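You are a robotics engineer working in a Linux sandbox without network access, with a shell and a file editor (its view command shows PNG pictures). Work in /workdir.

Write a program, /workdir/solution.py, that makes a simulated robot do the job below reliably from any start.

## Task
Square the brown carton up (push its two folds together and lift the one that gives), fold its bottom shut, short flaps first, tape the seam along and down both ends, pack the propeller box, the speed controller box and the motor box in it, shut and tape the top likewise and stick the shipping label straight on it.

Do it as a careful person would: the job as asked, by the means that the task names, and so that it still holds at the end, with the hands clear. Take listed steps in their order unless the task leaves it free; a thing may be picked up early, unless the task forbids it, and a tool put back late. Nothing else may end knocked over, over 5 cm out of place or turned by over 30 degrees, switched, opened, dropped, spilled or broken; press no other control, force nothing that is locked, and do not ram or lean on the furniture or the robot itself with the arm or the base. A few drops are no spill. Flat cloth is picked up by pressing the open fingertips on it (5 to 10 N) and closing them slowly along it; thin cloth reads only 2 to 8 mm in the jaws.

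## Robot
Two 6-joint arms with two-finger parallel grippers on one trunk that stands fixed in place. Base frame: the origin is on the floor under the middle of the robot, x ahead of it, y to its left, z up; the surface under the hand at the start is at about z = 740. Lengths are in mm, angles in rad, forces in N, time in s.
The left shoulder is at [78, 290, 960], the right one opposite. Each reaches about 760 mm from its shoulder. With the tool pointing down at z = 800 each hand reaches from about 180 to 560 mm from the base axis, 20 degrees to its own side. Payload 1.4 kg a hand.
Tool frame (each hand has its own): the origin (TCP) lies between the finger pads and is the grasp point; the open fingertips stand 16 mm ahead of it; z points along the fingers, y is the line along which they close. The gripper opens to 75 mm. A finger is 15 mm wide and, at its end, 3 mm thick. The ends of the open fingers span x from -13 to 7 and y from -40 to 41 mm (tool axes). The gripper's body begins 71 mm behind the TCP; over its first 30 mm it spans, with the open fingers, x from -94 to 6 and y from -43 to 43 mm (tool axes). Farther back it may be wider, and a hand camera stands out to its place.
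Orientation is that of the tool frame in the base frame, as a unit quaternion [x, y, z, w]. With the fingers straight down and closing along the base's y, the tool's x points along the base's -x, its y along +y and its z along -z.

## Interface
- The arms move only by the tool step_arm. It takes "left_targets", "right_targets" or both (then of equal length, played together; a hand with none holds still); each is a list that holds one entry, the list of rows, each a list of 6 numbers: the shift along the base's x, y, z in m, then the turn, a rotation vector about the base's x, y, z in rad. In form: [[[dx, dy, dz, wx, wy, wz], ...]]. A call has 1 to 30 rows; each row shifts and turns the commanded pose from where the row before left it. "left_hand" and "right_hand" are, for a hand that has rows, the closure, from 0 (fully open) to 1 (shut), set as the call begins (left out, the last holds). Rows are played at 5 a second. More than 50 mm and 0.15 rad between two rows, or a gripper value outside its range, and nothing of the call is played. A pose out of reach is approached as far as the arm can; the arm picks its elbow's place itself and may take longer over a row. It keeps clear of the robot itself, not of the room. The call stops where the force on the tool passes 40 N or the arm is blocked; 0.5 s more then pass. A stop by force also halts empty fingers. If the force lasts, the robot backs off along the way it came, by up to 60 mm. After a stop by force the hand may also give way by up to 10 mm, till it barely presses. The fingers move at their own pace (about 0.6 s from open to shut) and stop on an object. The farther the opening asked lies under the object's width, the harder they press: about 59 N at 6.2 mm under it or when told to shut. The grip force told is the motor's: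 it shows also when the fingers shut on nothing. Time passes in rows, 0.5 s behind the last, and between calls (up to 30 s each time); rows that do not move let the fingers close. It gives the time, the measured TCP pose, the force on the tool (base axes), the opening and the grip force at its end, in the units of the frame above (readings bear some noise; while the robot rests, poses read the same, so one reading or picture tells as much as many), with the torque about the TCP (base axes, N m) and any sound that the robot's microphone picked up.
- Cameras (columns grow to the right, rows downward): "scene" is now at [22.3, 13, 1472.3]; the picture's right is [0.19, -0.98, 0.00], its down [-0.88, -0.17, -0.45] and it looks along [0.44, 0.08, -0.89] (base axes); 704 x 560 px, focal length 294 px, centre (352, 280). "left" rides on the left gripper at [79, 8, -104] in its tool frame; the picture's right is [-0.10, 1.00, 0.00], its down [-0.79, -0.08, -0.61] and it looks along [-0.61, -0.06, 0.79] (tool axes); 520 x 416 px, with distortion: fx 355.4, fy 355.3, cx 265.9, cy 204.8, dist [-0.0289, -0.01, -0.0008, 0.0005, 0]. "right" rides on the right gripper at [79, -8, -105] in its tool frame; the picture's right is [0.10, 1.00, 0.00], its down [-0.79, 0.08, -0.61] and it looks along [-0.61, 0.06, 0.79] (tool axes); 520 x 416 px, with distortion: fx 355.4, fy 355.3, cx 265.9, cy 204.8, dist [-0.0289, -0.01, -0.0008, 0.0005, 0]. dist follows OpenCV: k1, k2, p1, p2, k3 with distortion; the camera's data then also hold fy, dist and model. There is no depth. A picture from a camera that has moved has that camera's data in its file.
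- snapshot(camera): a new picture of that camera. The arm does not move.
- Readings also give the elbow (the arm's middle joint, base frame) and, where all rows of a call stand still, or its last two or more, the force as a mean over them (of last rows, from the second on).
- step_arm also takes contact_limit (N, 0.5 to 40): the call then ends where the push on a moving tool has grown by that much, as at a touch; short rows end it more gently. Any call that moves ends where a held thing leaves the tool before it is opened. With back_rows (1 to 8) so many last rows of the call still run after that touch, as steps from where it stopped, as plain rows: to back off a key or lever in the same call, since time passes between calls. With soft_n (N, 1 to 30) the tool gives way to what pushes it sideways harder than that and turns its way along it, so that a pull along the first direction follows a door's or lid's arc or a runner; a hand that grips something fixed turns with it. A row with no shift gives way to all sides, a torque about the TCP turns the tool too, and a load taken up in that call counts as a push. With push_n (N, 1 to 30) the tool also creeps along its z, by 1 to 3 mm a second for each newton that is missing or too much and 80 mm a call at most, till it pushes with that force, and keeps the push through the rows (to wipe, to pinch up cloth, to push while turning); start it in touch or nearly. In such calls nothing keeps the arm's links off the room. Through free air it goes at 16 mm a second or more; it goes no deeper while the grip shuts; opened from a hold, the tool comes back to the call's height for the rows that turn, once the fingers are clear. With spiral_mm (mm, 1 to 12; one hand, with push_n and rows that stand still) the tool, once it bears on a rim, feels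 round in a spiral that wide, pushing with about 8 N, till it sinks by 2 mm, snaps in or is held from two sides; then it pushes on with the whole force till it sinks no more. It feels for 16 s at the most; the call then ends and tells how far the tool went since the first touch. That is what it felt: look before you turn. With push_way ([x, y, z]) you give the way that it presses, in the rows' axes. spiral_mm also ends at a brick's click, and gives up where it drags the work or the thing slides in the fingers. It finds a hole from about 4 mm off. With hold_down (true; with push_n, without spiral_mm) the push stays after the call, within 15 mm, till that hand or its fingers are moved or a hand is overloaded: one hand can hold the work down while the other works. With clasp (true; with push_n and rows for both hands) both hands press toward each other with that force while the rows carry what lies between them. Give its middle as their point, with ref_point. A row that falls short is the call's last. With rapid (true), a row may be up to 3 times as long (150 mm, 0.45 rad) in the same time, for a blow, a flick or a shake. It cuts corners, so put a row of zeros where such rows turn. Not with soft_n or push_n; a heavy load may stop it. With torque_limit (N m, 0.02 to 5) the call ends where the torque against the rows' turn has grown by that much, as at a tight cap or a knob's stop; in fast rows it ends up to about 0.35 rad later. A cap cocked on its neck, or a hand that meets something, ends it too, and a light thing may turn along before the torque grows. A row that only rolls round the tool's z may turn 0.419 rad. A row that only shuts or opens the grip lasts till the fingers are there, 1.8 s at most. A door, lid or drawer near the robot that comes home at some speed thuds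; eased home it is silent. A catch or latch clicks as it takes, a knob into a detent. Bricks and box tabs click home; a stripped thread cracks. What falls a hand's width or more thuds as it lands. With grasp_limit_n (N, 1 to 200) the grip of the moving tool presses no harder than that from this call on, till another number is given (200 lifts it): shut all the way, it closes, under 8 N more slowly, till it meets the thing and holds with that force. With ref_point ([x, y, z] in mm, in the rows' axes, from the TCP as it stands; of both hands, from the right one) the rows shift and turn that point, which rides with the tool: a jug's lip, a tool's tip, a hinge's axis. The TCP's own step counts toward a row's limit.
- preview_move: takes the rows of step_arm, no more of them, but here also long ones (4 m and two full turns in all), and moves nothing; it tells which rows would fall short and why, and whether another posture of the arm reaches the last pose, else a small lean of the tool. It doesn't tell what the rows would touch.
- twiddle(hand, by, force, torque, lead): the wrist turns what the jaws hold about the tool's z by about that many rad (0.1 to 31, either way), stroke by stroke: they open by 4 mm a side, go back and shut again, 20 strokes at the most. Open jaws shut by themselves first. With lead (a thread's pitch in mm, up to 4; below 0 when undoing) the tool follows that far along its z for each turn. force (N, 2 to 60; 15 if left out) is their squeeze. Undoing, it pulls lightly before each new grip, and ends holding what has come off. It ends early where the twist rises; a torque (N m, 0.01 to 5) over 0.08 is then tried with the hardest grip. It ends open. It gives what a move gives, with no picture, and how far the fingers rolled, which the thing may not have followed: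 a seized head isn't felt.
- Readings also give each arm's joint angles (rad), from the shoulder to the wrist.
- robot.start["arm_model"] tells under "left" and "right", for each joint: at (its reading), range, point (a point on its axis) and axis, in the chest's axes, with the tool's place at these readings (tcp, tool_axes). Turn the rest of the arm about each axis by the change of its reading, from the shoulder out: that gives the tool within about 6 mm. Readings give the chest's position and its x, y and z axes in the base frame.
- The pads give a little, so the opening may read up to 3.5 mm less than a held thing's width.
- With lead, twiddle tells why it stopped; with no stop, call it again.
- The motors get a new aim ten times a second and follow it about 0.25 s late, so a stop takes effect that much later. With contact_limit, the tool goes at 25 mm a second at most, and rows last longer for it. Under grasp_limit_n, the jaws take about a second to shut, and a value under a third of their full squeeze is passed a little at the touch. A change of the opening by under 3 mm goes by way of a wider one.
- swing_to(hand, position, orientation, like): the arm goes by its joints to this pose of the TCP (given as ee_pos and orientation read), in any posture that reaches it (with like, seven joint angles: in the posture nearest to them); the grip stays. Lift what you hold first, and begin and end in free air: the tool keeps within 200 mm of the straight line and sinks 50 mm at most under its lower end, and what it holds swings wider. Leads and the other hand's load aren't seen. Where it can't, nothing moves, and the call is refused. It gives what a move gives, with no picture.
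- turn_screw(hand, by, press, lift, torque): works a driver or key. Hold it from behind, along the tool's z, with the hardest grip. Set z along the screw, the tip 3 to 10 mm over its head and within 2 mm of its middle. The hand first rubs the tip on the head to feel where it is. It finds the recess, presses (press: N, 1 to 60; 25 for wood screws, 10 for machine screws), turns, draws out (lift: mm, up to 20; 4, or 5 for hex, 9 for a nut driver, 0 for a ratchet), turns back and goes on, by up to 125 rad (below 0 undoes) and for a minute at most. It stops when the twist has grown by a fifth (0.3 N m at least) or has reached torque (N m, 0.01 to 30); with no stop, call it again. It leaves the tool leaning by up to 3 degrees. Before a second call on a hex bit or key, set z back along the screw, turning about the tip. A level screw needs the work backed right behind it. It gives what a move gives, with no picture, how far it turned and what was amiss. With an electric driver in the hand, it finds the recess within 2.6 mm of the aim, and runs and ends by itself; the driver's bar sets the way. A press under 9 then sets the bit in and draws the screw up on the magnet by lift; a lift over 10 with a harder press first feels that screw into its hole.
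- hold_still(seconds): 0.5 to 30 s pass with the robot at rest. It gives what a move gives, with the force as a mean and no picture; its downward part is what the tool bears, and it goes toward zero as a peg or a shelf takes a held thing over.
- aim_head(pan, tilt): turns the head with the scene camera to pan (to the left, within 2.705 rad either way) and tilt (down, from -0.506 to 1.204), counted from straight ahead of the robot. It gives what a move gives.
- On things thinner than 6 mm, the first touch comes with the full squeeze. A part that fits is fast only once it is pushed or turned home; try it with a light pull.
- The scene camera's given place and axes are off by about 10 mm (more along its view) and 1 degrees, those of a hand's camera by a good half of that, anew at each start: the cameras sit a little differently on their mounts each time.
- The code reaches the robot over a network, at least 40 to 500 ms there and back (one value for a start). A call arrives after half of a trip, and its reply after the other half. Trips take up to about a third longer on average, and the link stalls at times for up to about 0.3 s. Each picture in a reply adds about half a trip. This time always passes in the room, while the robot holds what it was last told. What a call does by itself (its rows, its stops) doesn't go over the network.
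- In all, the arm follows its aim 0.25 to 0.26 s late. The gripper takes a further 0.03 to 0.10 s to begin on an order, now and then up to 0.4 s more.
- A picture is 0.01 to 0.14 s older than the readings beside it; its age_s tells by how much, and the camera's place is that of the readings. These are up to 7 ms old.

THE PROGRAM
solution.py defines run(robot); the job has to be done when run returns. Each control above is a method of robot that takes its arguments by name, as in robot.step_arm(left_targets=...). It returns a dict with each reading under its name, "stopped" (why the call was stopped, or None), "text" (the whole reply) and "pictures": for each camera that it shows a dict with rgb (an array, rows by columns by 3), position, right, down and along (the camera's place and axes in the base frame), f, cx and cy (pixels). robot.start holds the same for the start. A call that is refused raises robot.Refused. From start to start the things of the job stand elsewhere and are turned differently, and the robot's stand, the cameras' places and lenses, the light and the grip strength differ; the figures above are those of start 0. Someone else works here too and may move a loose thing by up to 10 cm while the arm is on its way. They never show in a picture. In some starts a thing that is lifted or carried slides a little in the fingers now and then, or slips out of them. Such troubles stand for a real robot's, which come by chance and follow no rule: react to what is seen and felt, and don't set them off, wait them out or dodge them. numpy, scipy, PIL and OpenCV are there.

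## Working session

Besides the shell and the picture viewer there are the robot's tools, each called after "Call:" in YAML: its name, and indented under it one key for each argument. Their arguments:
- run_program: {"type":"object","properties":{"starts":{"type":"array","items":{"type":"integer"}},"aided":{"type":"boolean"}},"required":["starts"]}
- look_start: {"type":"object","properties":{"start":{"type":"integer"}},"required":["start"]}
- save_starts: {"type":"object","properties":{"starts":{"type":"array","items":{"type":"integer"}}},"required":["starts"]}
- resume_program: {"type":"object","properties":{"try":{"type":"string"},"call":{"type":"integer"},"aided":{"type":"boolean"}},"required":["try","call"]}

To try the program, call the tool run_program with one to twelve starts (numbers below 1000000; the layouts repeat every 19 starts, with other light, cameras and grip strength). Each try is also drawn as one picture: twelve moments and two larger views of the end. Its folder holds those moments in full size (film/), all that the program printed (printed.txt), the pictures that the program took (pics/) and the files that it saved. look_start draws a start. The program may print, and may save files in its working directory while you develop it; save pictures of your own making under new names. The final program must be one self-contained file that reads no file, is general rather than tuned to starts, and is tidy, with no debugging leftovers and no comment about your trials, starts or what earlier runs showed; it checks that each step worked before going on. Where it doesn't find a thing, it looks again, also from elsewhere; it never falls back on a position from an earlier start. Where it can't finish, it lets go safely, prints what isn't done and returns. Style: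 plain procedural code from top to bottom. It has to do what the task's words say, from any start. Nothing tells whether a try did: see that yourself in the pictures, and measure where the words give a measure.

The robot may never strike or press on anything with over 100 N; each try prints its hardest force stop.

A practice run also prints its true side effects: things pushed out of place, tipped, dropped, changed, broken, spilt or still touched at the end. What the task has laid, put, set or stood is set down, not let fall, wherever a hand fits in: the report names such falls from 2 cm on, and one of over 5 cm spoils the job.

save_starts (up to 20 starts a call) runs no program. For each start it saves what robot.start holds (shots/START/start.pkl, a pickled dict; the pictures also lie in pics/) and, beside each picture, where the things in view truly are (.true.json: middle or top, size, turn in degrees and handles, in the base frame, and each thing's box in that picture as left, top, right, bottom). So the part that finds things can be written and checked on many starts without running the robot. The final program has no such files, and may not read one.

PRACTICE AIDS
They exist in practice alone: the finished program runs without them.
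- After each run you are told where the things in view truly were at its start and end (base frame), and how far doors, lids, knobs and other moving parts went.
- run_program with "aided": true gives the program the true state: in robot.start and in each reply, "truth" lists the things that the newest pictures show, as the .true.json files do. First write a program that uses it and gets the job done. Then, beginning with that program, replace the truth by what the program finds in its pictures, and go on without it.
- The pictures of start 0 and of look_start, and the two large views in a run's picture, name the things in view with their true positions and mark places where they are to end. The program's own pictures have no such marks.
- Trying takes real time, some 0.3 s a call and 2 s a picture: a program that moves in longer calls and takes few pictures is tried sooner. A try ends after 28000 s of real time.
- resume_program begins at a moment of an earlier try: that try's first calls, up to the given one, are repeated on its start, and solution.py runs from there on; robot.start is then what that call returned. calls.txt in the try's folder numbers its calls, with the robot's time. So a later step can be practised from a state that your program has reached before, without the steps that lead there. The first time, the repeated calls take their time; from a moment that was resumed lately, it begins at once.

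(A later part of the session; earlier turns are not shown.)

```bash
cd /workdir && cut -c1-150 runs/040_start0/out.txt | head -120; tail -5 dev/e18.py; grep "C:" runs/025_start0/out.txt | cut -c1-90; grep "C:" runs/033_start0/out.txt | cut -c1-130
```

```text
  1   295  l [ 398.  -84. 1018.] e [-4.4 -0.8 -6.5] [-0.4  0.9 -0.9] push [-0.7  1.2  1.2] w75 
  2   297  l [398. -84. 961.] e [-1.9 -1.7 -1.8] [-0.8  0.6 -0.7] push [-0.6  0.5  0.5] w75 
    C: [ 443.8 -130.7  859.1] yaw 44.4 up [  0.  -89.9   0.1] wall 89.6 flaps 36 86 42 86 2 -0? 1 0 res 0.7
  4   300  l [398. -84. 952.] e [ -6.1   3.6 -16. ] [ 0.9  1.8 -0.7] push [-1.5  1.7 -4.8] w68 
    C: [ 443.5 -131.2  859.1] yaw 44.3 up [  0.1 -89.9  -0. ] wall 89.7 flaps 57 88 60 87 2 -0? 1 0 res 0.6
  6   303  l [398. -84. 945.] e [ -7.2   3.  -15.5] [ 0.9  2.3 -1. ] push [-1.2  1.3 -6.4] w56 
    C: [ 443.5 -130.9  859. ] yaw 44.3 up [  0.1 -89.9  -0. ] wall 89.7 flaps 66 88 70 88 2 -0 1? 0 res 0.5
  8   305  l [398. -84. 937.] e [ -6.8   3.3 -12.4] [ 0.7  2.  -0.9] push [-0.9  0.9 -8.3] w45 
    C: [ 442.5 -131.8  859. ] yaw 44.3 up [  0. -90.   0.] wall 89.7 flaps 75 89 77 89 2 -0? 1? 0 res 0.4
 10   308  l [398. -84. 928.] e [ -7.6   3.  -16.3] [ 0.8  2.1 -1. ] push [-1.5  1.9 -7.6] w38 
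    C: [ 443.1 -131.2  858.9] yaw 44.3 up [  0.1 -89.9   0. ] wall 89.7 flaps 89 90 90 90 2 -0 1? 0 res 0.5
 12   311  l [398. -84. 914.] e [-6.4  3.  -2.4] [ 0.4  1.4 -0.8] push [  0.8  -1.  -12.5] w34 
    C: [ 442.6 -131.9  859. ] yaw 44.2 up [ -0. -90.   0.] wall 89.7 flaps 90 90 90 90 3 -0? 1? 0 res 0.4
 14   313  r [ 454. -541.  919.] e [ 1.3 -0.9  0.1] [ 0.1 -0.9 -0.7] push [ 0.   0.8 -0.6] w22 
 15   319  r [ 544. -236.  919.] e [ 2.6 -3.8 -4.6] [-0.8 -0.5  1. ] push [0.2 0.  1.5] w22 
 16   322  r [ 537. -229.  859.] e [ 0.1 -3.3 -0.3] [-0.6 -0.3  1. ] push [1.2 0.4 1.6] w22 
      at s -137.5 w -2.3 z -50.3
      at s -134.2 w -0.5 z -52.4
      at s -132.9 w -0.3 z -48.5
    C: [ 442.9 -131.9  859. ] yaw 44.4 up [ -0. -90.   0.] wall 89.6 flaps 90 90 90 90 2 -0? 1? 0 res 0.5
    gun true-est [-2.2 -2.2  0.9]
 21   330  r [ 527. -215.  860.] e [-0.3 -3.2 -6.6] [-0.1  0.6  0.8] push [1.3 0.8 1.2] w22 
 22   332  l [398. -84. 914.] e [-5.7  2.8 -2.4] [ 0.3  1.3 -0.7] push [  2.4  -2.6 -12.3] w34 
 22   332  r [ 526. -214.  860.] e [ 0.8 -4.2 -7.6] [-0.4  0.7  0.3] push [-2.5  4.7  1.8] w22 
      at s -120.9 w 0.1 z -56.6
      HEARD rip, rip
 23   335  r [ 526. -214.  904.] e [  0.2  -4.1 -12.4] [-0.5  0.9  0.5] push [-2.6  4.4  2.4] w22 
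      at s -120.4 w -0.2 z -17.4
 24   339  l [398. -84. 914.] e [-6.   3.5 -3.3] [ 0.4  1.3 -0.7] push [  0.6  -0.7 -12.1] w34 
 24   339  r [ 512. -199.  922.] e [ 3.8 -4.2 -2.9] [-0.7 -0.6  0.9] push [0.3 0.6 0.6] w22 
      at s -102.0 w 2.3 z 10.1
      at s -101.4 w 0.4 z 9.7
      at s -93.2 w -0.6 z 10.1
      HEARD rip
 28   347  r [ 506. -195.  922.] e [-4.3 -0.9 -3.5] [0.1 1.1 0.7] push [ 0.1  1.4 -6.6] w22 
      at s -87.1 w -2.9 z 10.0
    C: [ 443.3 -132.   859. ] yaw 44.4 up [  0.1 -89.8   0.1] wall 89.6 flaps 90 90 90 90 2 -0? 1? 0 res 0.5
      HEARD rip
 30   351  r [ 487. -177.  922.] e [-7.3  0.4 -3.4] [0.4 1.5 1.1] push [ 0.7  2.2 -8.1] w22 
      at s -58.0 w -4.2 z 10.2
      HEARD rip
 31   353  r [ 466. -155.  922.] e [-4.1 -1.  -3. ] [-0.1  0.6  1.1] push [ 0.5  2.1 -8.3] w22 
      at s -31.3 w -2.9 z 10.6
    C: [ 443.6 -131.8  859. ] yaw 44.3 up [  0.  -89.9   0.1] wall 89.5 flaps 90 90 90 90 2 -0? 1? 0 res 0.5
 33   357  l [398. -84. 914.] e [-1.  -1.5  1.1] [-1.  -0.  -0.4] push [-0.5  0.4 -0.1] w34 
 34   359  l [398. -84. 939.] e [-2.2  0.8 -9.4] [ 0.1  1.1 -0.5] push [-1.4  1.3  2.4] w34 
    C: [ 443.6 -131.7  859. ] yaw 44.3 up [  0.  -89.9   0.1] wall 89.5 flaps 90 90 90 90 2 -0? 1? 0 res 0.5
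 36   361  l [402. -48. 984.] e [-1.   0.2 -4.9] [-0.6  0.8 -0.1] push [-1.2  0.5  1. ] w34 
 37   364  l [442. -48. 949.] e [-0.9  1.8 -5.4] [ 0.7  0.8 -0.1] push [ 0.4 -0.6  0.5] w0 
 38   367  l [442. -48. 910.] e [ 1.6 -5.8 13.6] [-2.5 -1.2 -1.7] push [ 0.7 -0.8 -2.7] w0 
 39   369  l [442. -48. 909.] e [ 2.6 -7.7 12.3] [-3.2 -1.7 -2.1] push [  0.3  -0.3 -13.8] w0 
    C: [ 443.6 -131.8  859. ] yaw 44.3 up [  0.  -89.9   0.1] wall 89.5 flaps 90 90 90 90 2 -0? 1? 0 res 0.5
      HEARD rip
 41   372  r [ 446. -134.  922.] e [-5.6  0.1 -3.2] [-0.2  0.9  1.1] push [ 0.5  1.7 -8.2] w22 
      at s 0.5 w -3.2 z 10.3
      HEARD rip
 42   375  r [ 418. -105.  922.] e [-5.3  0.9 -2.8] [0.  1.  1.2] push [-0.8  1.1 -6.5] w22 
      at s 41.0 w -2.4 z 10.7
      HEARD rip
 43   378  r [397. -84. 922.] e [-2.2  3.  -3.6] [0.1 0.8 0.7] push [-2.9 -0.  -4.5] w22 
      at s 70.3 w 1.2 z 9.9
      HEARD rip
 44   381  r [377. -64. 922.] e [-0.2 -4.2 -3.3] [-0.6  0.5 -0.7] push [-1.3  0.3 -5.6] w22 
      at s 91.7 w -2.4 z 10.2
    C: [ 443.7 -131.5  859. ] yaw 44.3 up [  0.  -89.9  -0. ] wall 89.5 flaps 90 90 90 90 2 -0? 1? 0 res 0.5
 46   386  r [357. -44. 899.] e [-1.2 -2.7 -2.9] [-0.9  0.7 -0. ] push [-0.3  0.6  1.5] w22 
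      at s 121.8 w -2.7 z -12.9
      at s 119.3 w -0.2 z -11.7
      HEARD rip
 48   390  l [442. -48. 909.] e [ 3.7 -8.  11.7] [-3.2 -1.9 -2. ] push [ -1.7   1.7 -13.8] w0 
 48   390  r [364. -48. 901.] e [-2.3 -0.2 -4. ] [-1.1  0.9  0.6] push [ 4.3 -3.5  0.3] w22 
      at s 117.0 w 0.4 z -11.7
    C: [ 443.8 -131.5  859. ] yaw 44.4 up [ -0.  -89.9  -0.1] wall 89.5 flaps 90 90 90 90 2 -0 1? 0 res 0.6
 50   393  r [364. -48. 891.] e [-2.2  0.1 -3.6] [-1.   0.9  0.4] push [ 4.4 -3.4  0.8] w22 
      at s 117.1 w 0.7 z -21.3
    C: [ 443.8 -131.7  859. ] yaw 44.4 up [ -0.  -89.9  -0. ] wall 89.5 flaps 90 90 90 90 2 -0 1? 0 res 0.5
      HEARD rip
 52   396  r [364. -48. 876.] e [-2.   0.3 -3.3] [-0.8  0.9  0.4] push [ 4.2 -3.5  0.8] w22 
      at s 117.2 w 0.9 z -35.9
    C: [ 443.9 -131.7  859. ] yaw 44.5 up [ -0. -90.   0.] wall 89.5 flaps 90 90 90 90 2 -0 1? 0 res 0.5
      HEARD rip
 54   398  r [364. -48. 861.] e [-2.  -0.5 -3.9] [-0.8  0.8  0.3] push [ 4.1 -3.5  0.8] w22 
      at s 116.6 w 0.5 z -51.6
    C: [ 443.9 -131.7  859. ] yaw 44.5 up [ -0. -90.   0.] wall 89.6 flaps 90 90 90 90 2 -0 1? 0 res 0.5
 56   401  r [364. -48. 861.] e [-2.7 -2.4 -3. ] [-0.2  0.7 -0.3] push [ 3.6 -2.4  0.6] w22 
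      at s 115.7 w -1.5 z -50.7
      HEARD snap
 57   403  r [364. -48. 861.] e [-3.5 -1.6 -2.4] [-0.1  0.9 -0.2] push [ 3.4 -2.5  0.7] w22 
      at s 116.9 w -1.5 z -50.1
 58   406  r [364. -48. 861.] e [-4.9  1.  -1.3] [0.6 0.9 0.1] push [ 3.3 -2.8  0.4] w22 
      at s 119.7 w -0.6 z -48.9
 59   410  l [442. -48. 909.] e [ 3.6 -8.2 12. ] [-3.3 -1.9 -2.1] push [  0.1  -0.1 -13.7] w0 
 59   410  r [334. -17. 941.] e [-1.6 -3.  -6.3] [-0.3  0.9  0. ] push [-1.9 -0.2  2.5] w22 
    C: [ 445.  -130.9  859. ] yaw 44.6 up [  0.  -89.9  -0. ] wall 89.6 flaps 90 90 90 90 1 -0 1? 0 res 0.5
def run(robot):
    begin(robot,'031',16); m=S.mem
    go(**{h:(S.goal[h][0]+[0,-25*SIDE[h],75],) for h in HANDS},step=15)
    jgo(right=([400,-400,980],lean(0,30)),left=([400,70,1010],endtool('left',10,50,10)))
    pinchfold(0,72,42,'n'); pinchfold(2,72,42,'f')
    C: [ 419.9 -133.5  807.5] yaw 0.5 up [-0.1 -0.  89.9] wall 114.6 flaps 0 -0 0 0 0? -0 
    C: [ 419.5 -113.2  792.9] yaw 0.4 up [-0.  -0.  89.9] wall 135.0 flaps 0 -0 0 0 0? -0 
    C: [ 420.  -165.8  813.6] yaw 0.5 up [-0.1 -0.  89.9] wall 87.4 flaps 0 -0 0 0 0? -0 0
    C: [ 420.  -165.8  813.6] yaw 0.5 up [-0.1 -0.  89.9] wall 87.4 flaps 0 -0 0 0 0? -0 0
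    C: [ 420.  -138.   809.2] yaw 0.5 up [ 0.  -0.1 89.9] wall 110.5 flaps 0 -0 0 0 0? -0 
    C: [420.5 -82.1 792.9] yaw 0.3 up [-0.  -0.1 89.9] wall 135.0 flaps 0 -0 0 0 0? -0 0 0
    C: [ 420.6 -127.4  813.7] yaw 0.3 up [-0.  0. 90.] wall 91.3 flaps 0 -0 0 0 0? -0 0 0 
    C: [ 420.6 -127.4  813.7] yaw 0.3 up [ 0.  0. 90.] wall 91.3 flaps 0? -0 0 0 0? -0 0 0
    C: [ 420.5 -103.6  808.8] yaw 0.3 up [-0.  0. 90.] wall 111.2 flaps 0 -0 0 0 0? -0 0 0
    C: [424.  -40.5 792.9] yaw 0.0 up [-0.  -0.1 89.9] wall 135.0 flaps 0 -0 0 0 0? -0 0 0
    C: [423.1 -85.5 813.7] yaw -0.5 up [ 0.  0. 90.] wall 92.6 flaps 0 -0 0 -0 0? -0 0 1 r
    C: [423.1 -85.5 813.7] yaw -0.5 up [ 0.  0. 90.] wall 92.6 flaps 0 -0 0 -0 0? -0 0 1 r
    C: [423.1 -85.5 813.7] yaw -0.5 up [ 0.  0. 90.] wall 92.6 flaps 0 -0 0 -0 0? -0 0 1 r
    C: [ 443.5 -118.7  859.1] yaw 12.9 up [ -0.1 -89.9   0. ] wall 87.2 flaps -1 81 -1 81 2 -0? 2 0 res 0.7
    C: [ 447.7 -116.1  859.1] yaw 12.7 up [  0.  -89.9  -0.1] wall 89.4 flaps 19 81 -1 82 1 -0? 2? 0 res 0.6
    C: [ 462.7 -115.8  859. ] yaw 14.7 up [ -0. -90.   0.] wall 89.7 flaps 38 85 -1 86 1 -0? 2? 0 res 0.6
    C: [ 464.1 -115.8  859. ] yaw 13.0 up [  0.1 -89.8   0.1] wall 91.6 flaps 73 89 -1 88 1 -0? 2? 0 res 0.4
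    C: [ 460.5 -111.6  859. ] yaw 9.4 up [  0.1 -89.9   0. ] wall 91.1 flaps 37 87 -1 84 0 -0? 2? 0 res 0.5
    C: [ 460.5 -111.6  859. ] yaw 9.4 up [  0.1 -89.9   0. ] wall 91.1 flaps 37 87 -1 84 0 -0? 2? 0 res 0.5
    C: [ 461.3 -112.2  859. ] yaw 9.8 up [  0.1 -89.9  -0.1] wall 91.1 flaps 37 87 18 84 0 -0? 2? 0 res 0.5
    C: [ 463.1 -110.5  859. ] yaw 9.8 up [  0.  -89.9  -0.1] wall 90.0 flaps 35 86 39 86 0 -0? 2? 0 res 0.5
    C: [ 467.4 -110.1  859. ] yaw 9.4 up [  0.1 -89.9  -0.1] wall 89.9 flaps 35 88 72 88 -0 -0? 2? 0 res 0.5
    C: [ 468.  -101.7  859. ] yaw 15.9 up [  0.1 -89.9   0.1] wall 89.8 flaps 35 86 38 85 1 -0? 2? 0 res 0.6
```

```bash
cd /workdir; ls; ls src dev; wc -l src/*.py; cat src/a_geometry.py src/b_things.py
```

```text
__pycache__
dev
pics
runs
shots
solution.py
src
start0
dev:
build.sh
cal042.pkl
cal1.py
cal2.py
cal3.py
crop.py
devcal.py
dry.py
dry2.py
e1.py
e10.py
e11.py
e12.py
e13.py
e14.py
e15.py
e16.py
e17.py
e18.py
e19.py
e2.py
e20.py
e21.py
e22.py
e23.py
e24.py
e25.py
e3.py
e4.py
e5.py
e6.py
e7.py
e8.py
e9.py
edge.py
kin.py
last.sh
lib0.py
lib1.py
lib2.py
maps.py
mk.sh
mont.py
off.py
overlay.py
shape.py
sph.py
sub.py
viz.py
x1.py
zoom.py

src:
a_geometry.py
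b_things.py
c_arms.py
d_motion.py
e_vision.py
f_finding.py
  127 src/a_geometry.py
   99 src/b_things.py
  157 src/c_arms.py
  235 src/d_motion.py
  273 src/e_vision.py
   67 src/f_finding.py
  958 total
"""Sets up, packs, tapes and labels the brown carton with two arms.

The carton is squared lying on its side, stood on its head to have its bottom shut and taped,
turned upright, packed, shut, taped and labelled. Lengths are in mm, forces in N, joint angles
in rad and all other angles in degrees.
"""
from collections import namedtuple
from types import SimpleNamespace

import cv2
import numpy as np
from numpy.linalg import norm
from scipy.optimize import least_squares
from scipy.spatial.transform import Rotation

DEG = np.pi / 180
ZERO = np.zeros(3)
AHEAD, LEFT, UP = np.eye(3)
TABLE = 740.0

# What is known as the job goes on: the robot, its last readings, and where the things are.
world = SimpleNamespace()


class Trouble(Exception):
    """A step did not go as it should."""


# ------------------------------------------------------------------ geometry

def spin(axis, angle):
    """Rotation matrices about a base axis, for angles in rad of any shape."""
    i, j = (axis + 1) % 3, (axis + 2) % 3
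    R = np.zeros(np.shape(angle) + (3, 3))
    R[..., axis, axis] = 1
    R[..., i, i] = R[..., j, j] = np.cos(angle)
    R[..., j, i] = np.sin(angle)
    R[..., i, j] = -R[..., j, i]
    return R


def Rx(angle):
    return spin(0, angle * DEG)


def Ry(angle):
    return spin(1, angle * DEG)


def Rz(angle):
    return spin(2, angle * DEG)


def sin(angle):
    return np.sin(angle * DEG)


def cos(angle):
    return np.cos(angle * DEG)


def wrap(angle, period=360):
    return (angle + period / 2) % period - period / 2


def rotvec(R):
    return Rotation.from_matrix(R).as_rotvec()


def rotmat(w):
    return Rotation.from_rotvec(w).as_matrix()


def apply(R, v):
    return (R @ np.asarray(v, float)[..., None])[..., 0]


def inverse(R):
    return np.swapaxes(R, -1, -2)


def unit(v):
    return v / norm(v, axis=-1, keepdims=True)


def grid(*axes):
    return np.stack(np.meshgrid(*axes, indexing='ij'), -1).reshape(-1, len(axes)).astype(float)


CUBE = grid((0, 1), (0, 1), (0, 1))


def slab(corner, a, b, c):
    """The eight corners of a box, from one corner and its three edges."""
    return np.asarray(corner, float) + CUBE @ np.array([a, b, c], float)


def block(xs, ys, zs):
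    return grid(xs, ys, zs)


def disc(centre, radius, zs):
    angles = np.arange(0, 360, 15)
    return np.array([(centre[0] + radius * cos(a), centre[1] + radius * sin(a), z)
                     for z in zs for a in angles])


def at_place(points, place):
    """Points moved from a thing's own frame to its place (x, y, yaw) on the table."""
    place = np.asarray(place, float)
    return apply(Rz(place[..., 2]), points) + place * [1, 1, 0]


def gaps(spheres, solids):
    """The least distance of each sphere (..., 4) from the boxes (n, 8, 3)."""
    edges = solids[:, [4, 2, 1]] - solids[:, :1]
    axes = unit(edges)
    local = (spheres[..., :3] @ axes.reshape(-1, 3).T).reshape(spheres.shape[:-1] + (-1, 3))
    d = np.abs(local - apply(axes, solids.mean(1))) - norm(edges, axis=2) / 2
    return (norm(np.maximum(d, 0), axis=-1) + np.minimum(d.max(-1), 0)).min(-1) - spheres[..., 3]


def sphere_gap(a, b):
    """The least distance between two sets of spheres."""
    d = norm(a[..., :, None, :3] - b[..., None, :, :3], axis=-1)
    return (d - a[..., :, None, 3] - b[..., None, :, 3]).min((-1, -2))


# ------------------------------------------------------------------ the things

LENGTH, WIDTH, CARD, FLAP = 210.0, 140.0, 3.6, 70.7
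HINGE = (48.0, 44.0, 48.0, 44.0)   # half the height of the front, right, back and left wall
FLAT, INVERTED, LYING, UPRIGHT = range(4)   # quarter turns away from the robot

# wall: the angle between a long and a short wall. flaps: bottom four, then top four; 90 is shut.
Carton = namedtuple('Carton', 'place turns wall flaps')

BOXES = {'propeller box': (140.0, 44.0, 28.0),
         'speed controller box': (78.0, 50.0, 26.0),
         'motor box': (56.0, 56.0, 42.0)}

# The tape gun in its own frame, as it lies on its side with the handle behind.
GUN_HEIGHT = TABLE + 29
GUN_ROLLER = np.array([143.0, -50.0, 0.0])
GUN_GRIP = np.array([-38.0, -16.5, 0.0])
GUN_MASS, GUN_MIDDLE = 0.45, np.array([20.0, 0.0, 0.0])
GUN_SOLIDS = np.array([block((-152, -16), (-28, -5), (-29, 16)),
                       block((-16, 94), (-46, 64), (-29, 25)),
                       block((94, 155), (-62, -10), (-29, 25))])
GUN_SPHERES = np.array([(39 + 30 * cos(a), 9 + 30 * sin(a), 0, 30) for a in range(0, 360, 60)]
                       + [(143, -50, z, 14) for z in (-14, 14)]
                       + [(110, -30, z, 18) for z in (-10, 10)]
                       + [(x, -16.5, 0, 17) for x in range(-140, -20, 25)], float)

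# The feeder in its own frame, with the label standing out toward the robot.
FEEDER = block((-53, 57), (-59, 59), (TABLE, TABLE + 75))
LABEL_END = np.array([-83.0, 0.0, TABLE + 75])
LABEL = block((-83, 17), (-30, 30), (TABLE + 75, TABLE + 75.2))

# The leaflet leans back from the middle of its lower edge.
LEAFLET_SLOPE = np.array([0.589, 0.0, 0.808])
LEAFLET = slab((0, -210, TABLE), 328 * LEAFLET_SLOPE, 420 * LEFT, (8.1, 0, -5.9))
DRAWINGS = [slab(TABLE * UP + (up - 27) * LEAFLET_SLOPE + (left - width / 2) * LEFT,
                 54 * LEAFLET_SLOPE, width * LEFT, ZERO)
            for left, up, width in ((-102, 44, 100), (100, 47, 80), (150, 133, 62), (49, 135, 78),
                                    (-53, 127, 64), (150, 215, 54), (47, 222, 54), (-55, 226, 48),
                                    (-157, 227, 60))]

# The robot's own base plate and camera post, and the side wall of the room.
FIXTURES = np.array([block((-70, 156), (-403, 403), (875, 893)),
                     block((-60, 20), (-40, 40), (890, 1500)),
                     block((-300, 900), (520, 540), (0, 1600))])
TABLE_TOP = block((150, 1000), (-950, 550), (TABLE - 40, TABLE))[None]


def carton_slabs(carton):
    """The carton's four walls and eight flaps as it rests on the table."""
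    side = WIDTH * np.array([0, -cos(carton.wall), sin(carton.wall)])
    corners = np.cumsum([LENGTH / 2 * LEFT - side / 2, -LENGTH * LEFT, side, LENGTH * LEFT, -side], 0)
    slabs = np.zeros((12, 8, 3))
    for k in range(4):
        start, run = corners[k], corners[k + 1] - corners[k]
        along = unit(run)
        out = np.array([0, -along[2], along[1]])
        slabs[k] = slab(start - HINGE[k] * AHEAD, run, 2 * HINGE[k] * AHEAD, CARD * out)
        for index, end in ((k, -AHEAD), (k + 4, AHEAD)):
            angle = carton.flaps[index]
            face = out * cos(angle) + end * sin(angle)
            slabs[4 + index] = slab(start + CARD * along + HINGE[k] * end + CARD / 2 * (out - face),
                                    run - 2 * CARD * along, FLAP * (end * cos(angle) - out * sin(angle)),
                                    CARD * face)
    slabs = slabs @ Ry(90 * carton.turns).T
    slabs[..., 2] += TABLE - slabs[..., 2].min()
    return at_place(slabs, carton.place)


def with_flaps(carton, indices, angle):
    flaps = np.array(carton.flaps, float)
    flaps[list(indices)] = angle
    return carton._replace(flaps=flaps)


def box_solid(name, place):
    length, width, height = BOXES[name]
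    return at_place(block((-length / 2, length / 2), (-width / 2, width / 2),
                          (TABLE, TABLE + height)), place)


def solids_of(name, place):
    if name in BOXES:
        return box_solid(name, place)[None]
    if name == 'tape gun':
        return at_place(GUN_SOLIDS + GUN_HEIGHT * UP, place)
    if name == 'label feeder':
        return at_place(np.array([FEEDER, LABEL]), place)
    return at_place(LEAFLET[None], place)


def obstacles(*without):
    """Everything that stands on the table, and the fixtures, as boxes."""
    solids = [FIXTURES] + [solids_of(name, place) for name, place in world.places.items()
                           if name not in without]
    if world.carton and 'carton' not in without:
        solids.append(carton_slabs(world.carton))
    return np.concatenate(solids)
```

```bash
cd /workdir; cat src/c_arms.py src/d_motion.py
```

```text
# ------------------------------------------------------------------ the arms

HANDS = ('left', 'right')
OTHER = {'left': 'right', 'right': 'left'}
SIDE = {'left': -1, 'right': 1}
SHOULDER = {hand: np.array([60.0, -300.0 * SIDE[hand], 960.0]) for hand in HANDS}
UPPER_ARM, FOREARM, ELBOW_BEND, WRIST = 264.0, 252.2, 0.2402, 74.0
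TOOL = np.array([44.0, 0.0, 166.3])
LOWEST = np.array([-2.583, -1.535, 0.035, -1.535, 0.035, -2.059])
HIGHEST = np.array([3.019, 2.059, 3.054, 1.535, 3.106, 2.059])
STIFFNESS = np.array([80.0, 80.0, 80.0, 10.0, 10.0, 10.0])   # N m per rad
BACKLASH = np.array([.12, .05, .03, .04, .05, .04]) * DEG
FRICTION = {'left': np.array([.2, 1.3, .85, .75, .7, .6]) * DEG + BACKLASH,   # the lag that it causes
            'right': np.array([.25, .9, .85, .65, .75, .55]) * DEG + BACKLASH}
DOWN = np.diag([-1.0, 1.0, -1.0])
TIP = np.array([-0.5, 0.0, 16.0])
HEEL = np.array([-8.0, 0.0, 16.0])   # the corner of the fingertips that does not slip

# The spread of each arm's errors: joint zeros, give under load, camera mount, shoulder mount.
ARM_ERRORS = np.r_[np.array([1, 1, 1, 2, 1.5, 2]) * DEG, 0, .002, .002, .012, .02, 0,
                   5, 4, 7, [.5 * DEG] * 3, [4] * 3, [DEG] * 3]

# A point of the tool is to be at p with the tool turned to R, pushing with force.
Goal = namedtuple('Goal', 'p R point jaws force', defaults=(ZERO, 0.0, ZERO))
Cargo = namedtuple('Cargo', 'name width mass middle spheres')
NOTHING = Cargo(None, 0.0, 0.0, ZERO, np.zeros((0, 4)))


def tool(yaw, pitch=0, lean=0, roll=0):
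    """Fingers down, then pitched to point toward yaw and leant to point to the left of it."""
    return Rz(yaw) @ Ry(-pitch) @ Rx(lean) @ Rz(roll) @ DOWN


def shifted(goal, by=ZERO, **changes):
    return goal._replace(p=goal.p + by, **changes)


def backed(goal, distance, **changes):
    return shifted(goal, -distance * goal.R[:, 2], force=ZERO, **changes)


def chain(hand, q):
    """The tool's pose, and a point on each joint's axis with that axis, for joints (..., 6)."""
    s = SIDE[hand]
    base = spin(2, s * q[..., 0])
    link = [(base @ spin(1, a))[..., 2] for a in (q[..., 1], q[..., 1] + q[..., 2] - ELBOW_BEND)]
    wrist = base @ spin(1, q[..., 1:4].sum(-1))
    R = wrist @ spin(0, s * (q[..., 4] - np.pi / 2)) @ spin(2, s * q[..., 5])
    none = 0 * link[0]
    points = np.cumsum(np.stack([none + SHOULDER[hand], 20 * base[..., 0], UPPER_ARM * link[0],
                                 FOREARM * link[1], WRIST * wrist[..., 2], none], -2), -2)
    axes = np.stack([none + s * UP] + [base[..., 1]] * 3 + [s * wrist[..., 0], s * R[..., 2]], -2)
    return points[..., 5, :] + R @ TOOL, R, points, axes


def inverse_chain(hand, p, R):
    """The joints for a pose of the tool, and how far they are from their limits."""
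    s = SIDE[hand]
    w = p - R @ TOOL - SHOULDER[hand]
    azimuth = np.arctan2(w[..., 1], w[..., 0])
    M = spin(2, -azimuth) @ R
    pitch = (np.arctan2(M[..., 0, 2], M[..., 2, 2]) + 0.6) % (2 * np.pi) - 0.6
    out = np.hypot(w[..., 0], w[..., 1]) - 20 - WRIST * np.sin(pitch)
    up = w[..., 2] - WRIST * np.cos(pitch)
    span = np.hypot(out, up)
    elbow = np.arccos(np.clip((span ** 2 - UPPER_ARM ** 2 - FOREARM ** 2)
                              / (2 * UPPER_ARM * FOREARM), -1, 1))
    lift = np.arctan2(out, up) - np.arctan2(FOREARM * np.sin(elbow),
                                            UPPER_ARM + FOREARM * np.cos(elbow))
    q = np.stack([s * azimuth, lift, elbow + ELBOW_BEND, pitch - lift - elbow - ELBOW_BEND,
                  np.pi / 2 - s * np.arcsin(np.clip(M[..., 1, 2], -1, 1)),
                  s * np.arctan2(M[..., 1, 0], M[..., 1, 1])], -1)
    margin = np.minimum(q - LOWEST, HIGHEST - q).min(-1)
    return q, np.minimum(margin, (UPPER_ARM + FOREARM - span) / 150)


def torques(links, where, force):
    """The joint torques (N m) of a force that acts at a place."""
    points, axes = links[2:]
    moments = np.cross(where[..., None, :] - points, np.asarray(force)[..., None, :])
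    return (moments * axes).sum(-1) / 1000


def outer_torques(hand, links, point, force):
    """The joint torques that carry the cargo and push with a force at a point of the tool."""
    p, R = links[:2]
    cargo = world.arms[hand].cargo
    return (torques(links, p + R @ cargo.middle, 9.81 * cargo.mass * UP)
            + torques(links, p + apply(R, point), force))


def weight_torques(links):
    """The joint torques that carry the arm itself."""
    p, R, points, axes = links
    middles = [points[..., i:i + 2, :].mean(-2) for i in (1, 2, 3, 4)]
    middles.append(points[..., 5, :] + 70 * R[..., 2])
    return sum(torques(links, middle, 9.81 * mass * UP) * (np.arange(6) < i + 2)
               for i, (middle, mass) in enumerate(zip(middles, (1.24, .85, .46, .35, .75))))


def true_pose(hand, q, load, errors):
    """Where the tool truly is when the joints read q and bear the torques load."""
    p, R = chain(hand, q + errors[:6] - errors[6:12] * load)[:2]
    tilt = rotmat(errors[21:24])
    return apply(tilt, p - SHOULDER[hand]) + SHOULDER[hand] + errors[18:21], tilt @ R


def tool_pose(hand, q, point=ZERO, force=ZERO):
    links = chain(hand, q)
    load = weight_torques(links) + outer_torques(hand, links, point, force)
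    return true_pose(hand, q, load, world.arms[hand].errors)


def solve(hand, goal):
    """The joint readings at which the tool truly meets a goal, and their margin."""
    p = aim_p = goal.p - apply(goal.R, goal.point)
    aim_R = goal.R
    for _ in range(2):
        q = inverse_chain(hand, aim_p, aim_R)[0]
        got_p, got_R = tool_pose(hand, q, goal.point, goal.force)
        aim_p, aim_R = aim_p + p - got_p, goal.R @ inverse(got_R) @ aim_R
    return inverse_chain(hand, aim_p, aim_R)


def hand_spheres(hand, jaws):
    """The gripper with its camera as spheres in the tool's frame, the fingertips first."""
    finger = [(-.5, 2, 10, 7), (-5, 4, -8, 11), (-10, 7, -28, 17), (-18, 12, -50, 22),
              (-65, 12, -64, 20)]
    camera = -8 * SIDE[hand]
    return np.array([(x, s * (y + jaws / 2), z, r) for x, y, z, r in finger for s in (1, -1)]
                    + [(x, y, -82, 26) for x in (-18, -70) for y in (-21, 21)]
                    + [(-44, 0, z, 32) for z in (-110, -140, -170)]
                    + [(x, camera, -126, 8) for x in (0, 20, 40, 60)] + [(86, camera, -113, 19)])


def arm_spheres(hand, q, jaws, cargo=NOTHING):
    """The whole arm as spheres (..., n, 4): gripper, cargo, wrist, forearm and upper arm."""
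    p, R, points, axes = chain(hand, q + world.arms[hand].errors[:6])
    points, axes = np.moveaxis(points, -2, 0), np.moveaxis(axes, -2, 0)
    carried = np.vstack([hand_spheres(hand, jaws), cargo.spheres])
    along = (points[3] - points[2]) / FOREARM
    knee = points[2] + 60 * (along * np.sin(ELBOW_BEND) + np.cross(along, axes[2]) * np.cos(ELBOW_BEND))
    rods = [(points[4], points[4] - 65 * SIDE[hand] * axes[4], 3, 36),
            (points[3] - 15 * axes[3], points[3] + 15 * axes[3], 2, 38), (points[3], knee, 7, 40),
            (points[2] - 25 * axes[2], points[2] + 25 * axes[2], 2, 42), (points[2], points[1], 6, 42)]
    centres = np.concatenate([p[..., None, :] + carried[:, :3] @ inverse(R)]
                             + [np.linspace(a, b, n, axis=-2) for a, b, n, r in rods], -2)
    radii = np.concatenate([carried[:, 3]] + [[r] * n for a, b, n, r in rods])
    return np.concatenate([centres, np.broadcast_to(radii[:, None], centres.shape[:-1] + (1,))], -1)


def clearance(spheres, solids):
    """How far an arm is from the boxes and from its own upper arm."""
    return np.minimum(gaps(spheres[..., :-2, :], solids).min(-1),
                      sphere_gap(spheres[..., :-20, :], spheres[..., -6:, :]) - 10)


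# ------------------------------------------------------------------ moving

def readings(hand):
    angles = np.array(world.reply[hand + '_joint angles'], float)[[0, 1, 3, 4, 5, 6]]
    return angles - BACKLASH * world.arms[hand].drift


def opening(hand):
    return world.reply[hand + '_width']


def measured(hand):
    """The hand's last goal, moved to where the hand has really got to."""
    goal = world.arms[hand].goal
    p, R = tool_pose(hand, readings(hand), goal.point, goal.force)
    return goal._replace(p=p + R @ goal.point, R=R)


def adopt(hand):
    """Start afresh from where the hand is, as the robot does after a stop."""
    arm = world.arms[hand]
    arm.drift, arm.trim = np.zeros(6), np.zeros(6)
    arm.sent = arm.wanted = readings(hand)
    arm.goal = arm.goal._replace(force=ZERO)
    arm.goal = measured(hand)


def spheres_now(hand):
    arm = world.arms[hand]
    return arm_spheres(hand, readings(hand), opening(hand), arm.cargo)


def motor_aims(hand, path, point, forces):
    """Aims for the soft joints that make up for their friction, the cargo and the wanted push."""
    arm = world.arms[hand]
    aims = path + arm.trim + outer_torques(hand, chain(hand, path), point, forces) / STIFFNESS
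    for aim, q in zip(aims, path):
        arm.drift = np.clip(arm.drift + (q - arm.wanted) / (0.25 * DEG), -1, 1)
        arm.wanted = q
        aim += FRICTION[hand] * arm.drift
    return np.clip(aims, LOWEST + 0.01, HIGHEST - 0.01)


def resample(path, counts):
    """Divide each step of a path into so many parts."""
    return np.vstack([path[:1]] + [np.linspace(a, b, n + 1)[1:]
                                   for a, b, n in zip(path, path[1:], counts)])


def rows_of(hand, path):
    p, R = chain(hand, path)[:2]
    return np.c_[np.diff(p, axis=0) / 1000, rotvec(R[1:] @ inverse(R[:-1]))]


def rows_needed(hand, path, step, turn):
    rows = rows_of(hand, path)
    return np.maximum(norm(rows[:, :3], axis=1) * 1000 / step, norm(rows[:, 3:], axis=1) / turn)


def play(paths, goals, rest):
    """Run the arms together through joints and forces (n, 9), to end at their goals."""
    count = max(len(path) for path in paths.values()) + rest
    aims, grips = {}, {}
    for hand, path in paths.items():
        arm = world.arms[hand]
        path = path[np.minimum(np.arange(count), len(path) - 1)]
        aims[hand] = np.vstack([arm.sent, motor_aims(hand, path[:, :6], goals[hand].point, path[:, 6:])])
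        if goals[hand].jaws != arm.goal.jaws:
            grips[hand + '_hand'] = float(np.clip(1 - goals[hand].jaws / 75, 0, 1))
        arm.goal = goals[hand]
    parts = np.max([rows_needed(hand, aims[hand], 45, 0.135) for hand in aims], 0).astype(int) + 1
    aims = {hand: resample(aims[hand], parts) for hand in aims}
    for first in range(0, parts.sum(), 30):
        targets = {}
        for hand, path in aims.items():
            targets[hand + '_targets'] = [rows_of(hand, path[first:first + 31]).tolist()]
            world.arms[hand].sent = path[first:first + 31][-1]
        world.reply = world.robot.step_arm(**targets, **grips)
        world.heard += (world.reply.get('heard') or '').split(', ')
        grips = {}
        if world.reply['stopped']:
            for hand in HANDS:
                adopt(hand)
            raise Trouble(world.reply['stopped'])
        for hand in aims:
            if any(key.startswith(hand + ' hand out of reach') for key in world.reply):
                adopt(hand)
                raise Trouble('the %s hand could not follow its way' % hand)


def move(step=10, turn=6, rest=1, **ways):
    """Move the hands in straight lines, side by side, through a goal or a list of goals each."""
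    ways = {hand: way if isinstance(way, list) else [way] for hand, way in ways.items()}
    last = {hand: world.arms[hand].goal for hand in ways}
    paths = {hand: [np.r_[world.arms[hand].wanted, last[hand].force]] for hand in ways}
    for k in range(max(len(way) for way in ways.values())):
        legs, count = {}, 1
        for hand, way in ways.items():
            a, b = last[hand], way[min(k, len(way) - 1)]
            a, w = shifted(a, a.R @ (b.point - a.point)), rotvec(b.R @ a.R.T)
            count = max(count, norm(b.p - a.p) / step, norm(w) / (turn * DEG), norm(b.force - a.force) / 2)
            legs[hand], last[hand] = (a, b, w), b
        t = np.linspace(0, 1, int(np.ceil(count)) + 1)[1:, None]
        for hand, (a, b, w) in legs.items():
            line = b._replace(p=a.p + t * (b.p - a.p), R=rotmat(t * w) @ a.R,
                              force=a.force + t * (b.force - a.force))
            q, margin = solve(hand, line)
            if margin.min() < -0.04:
                raise Trouble('the %s hand cannot reach there' % hand)
            paths[hand] += list(np.c_[q, line.force])
    paths = {hand: np.array(path) for hand, path in paths.items()}
    swing = np.max([np.abs(np.diff(path[:, :6], axis=0)).max(1) for path in paths.values()], 0)
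    parts = (swing / (1.3 * turn * DEG)).astype(int) + 1
    play({hand: resample(path, parts)[1:] for hand, path in paths.items()}, last, rest)


def settle(*hands, within=2.0):
    """Trim the aims of hands that are free until they are truly at their goals."""
    for _ in range(4):
        off = [hand for hand in hands if norm(measured(hand).p - world.arms[hand].goal.p) > within]
        if not off:
            return
        for hand in off:
            arm = world.arms[hand]
            error = arm.wanted - readings(hand)
            error *= np.abs(error) > np.array([.08, .08, .08, .15, .15, .3]) * DEG
            arm.trim = arm.trim + np.where(error * arm.drift > 0.9 * np.abs(error), 1, 0.4) * error
            arm.drift = np.where(error, np.sign(error), arm.drift)
        move(rest=2, **{hand: world.arms[hand].goal for hand in off})


def grip(hand, jaws):
    move(rest=4, **{hand: world.arms[hand].goal._replace(jaws=jaws)})


def free_way(hand, start, end, jaws, other, solids):
    """Joints from start to end that keep clear of the boxes and of the other arm's spheres."""
    def room(q):
        spheres = arm_spheres(hand, q, jaws, world.arms[hand].cargo)
        return np.minimum(clearance(spheres, solids), sphere_gap(spheres, other) - 20)

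    def line(*stops):
        stops = np.array(stops)
        return resample(stops, (np.abs(np.diff(stops, axis=0)).max(1) / 0.06).astype(int) + 1)

    def is_free(path):
        need = 30
        for q, there in ((start, room_at_ends[0]), (end, room_at_ends[1])):
            need = np.minimum(need, there - 3 + 25 * np.abs(path - q).max(1))
        return (room(path) >= need).all()

    room_at_ends = room(np.array([start, end]))
    if is_free(line(start, end)):
        return line(start, end)
    random = np.random.default_rng(0)
    raised = np.array([0, -0.15, -0.15, 0.15, 0, 0])
    for spread in (0.5, 1, 1.5, 2, 3, 4):
        vias = np.array([start, end]) + spread * (raised + random.normal(0, 0.15, (120, 2, 6)))
        vias += random.uniform(0, 0.5, (120, 2, 1)) * np.array([end - start, start - end])
        vias = np.clip(vias, LOWEST + 0.1, HIGHEST - 0.1)
        paths = [line(start, *via, end) for via in vias[room(vias).min(1) > 25]]
        for path in sorted(paths, key=len)[:40]:
            if is_free(path):
                return path
    raise Trouble('the %s arm has no free way' % hand)


def travel(rest=2, **goals):
    """Bring the hands through free air to their goals, together where that is safe."""
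    solids = np.concatenate([obstacles(), TABLE_TOP])
    ends, jaws, paths = {}, {}, {}
    for hand, goal in goals.items():
        ends[hand], margin = solve(hand, goal)
        if margin < 0:
            raise Trouble('the %s hand cannot reach there' % hand)
        jaws[hand] = max(goal.jaws, opening(hand))

    def spheres(hand, q):
        return arm_spheres(hand, q, jaws[hand], world.arms[hand].cargo)

    def follow(paths):
        for hand, path in paths.items():
            arm = world.arms[hand]
            arm.trim = np.zeros(6)
            pace = 0.7 if arm.cargo.name else 1.0
            rows = np.r_[0, np.cumsum(rows_needed(hand, path, 42 * pace, 0.125 * pace) + 1e-6)]
            t = np.linspace(0, 1, int(rows[-1]) + 3)[1:]
            eased = rows[-1] * np.interp(t, [0, t[0], 1 - t[0], 1], [0, t[0] / 2, 1 - t[0] / 2, 1])
            paths[hand] = np.array([np.interp(eased, rows, joint) for joint in path.T]).T
        count = max(len(path) for path in paths.values())
        return {hand: path[np.minimum(np.arange(count), len(path) - 1)] for hand, path in paths.items()}

    def run(paths):
        play({hand: np.c_[path, np.zeros((len(path), 3))] for hand, path in paths.items()}, goals, rest)

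    order = sorted(goals, key=lambda hand: -sphere_gap(spheres(hand, ends[hand]), spheres_now(OTHER[hand])))
    other = spheres_now(OTHER[order[0]])
    for hand in order:
        paths[hand] = free_way(hand, world.arms[hand].wanted, ends[hand], jaws[hand], other, solids)
        other = spheres(hand, ends[hand])
    paths = follow(paths)
    if len(paths) == 2:
        apart = sphere_gap(*[spheres(hand, path) for hand, path in paths.items()])
        if apart.min() < min(50, apart[0] - 3, apart[-1] - 3):
            for hand in order:
                run({hand: paths[hand]})
            return
    run(paths)


def rest_goal(hand, azimuth=15, jaws=75.0):
    """A pose near the hand's own shoulder that leaves the head a free view of the table."""
    yaw = -SIDE[hand] * azimuth
    return Goal(SHOULDER[hand] + Rz(yaw) @ [270, 0, 40], tool(yaw, 15), jaws=jaws)


def rest(*hands):
    goals = {hand: rest_goal(hand, 5 if hand == 'left' else 30, world.arms[hand].goal.jaws)
             for hand in hands or HANDS}
    goals = {hand: goal for hand, goal in goals.items() if norm(goal.p - world.arms[hand].goal.p) > 1}
    if goals:
        travel(**goals)


def start_arms(robot):
    world.robot, world.reply, world.heard, world.arms = robot, robot.start, [], {}
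    for hand in HANDS:
        arm = world.arms[hand] = SimpleNamespace(errors=np.zeros(24), cargo=NOTHING, drift=np.zeros(6))
        p, R = chain(hand, readings(hand))[:2]
        camera = robot.start['pictures'][hand]
        axes = np.array([camera[key] for key in ('right', 'down', 'along')], float).T
        arm.goal, arm.mount = Goal(p, R, jaws=75.0), (R.T @ (camera['position'] - p), R.T @ axes)
        adopt(hand)
```

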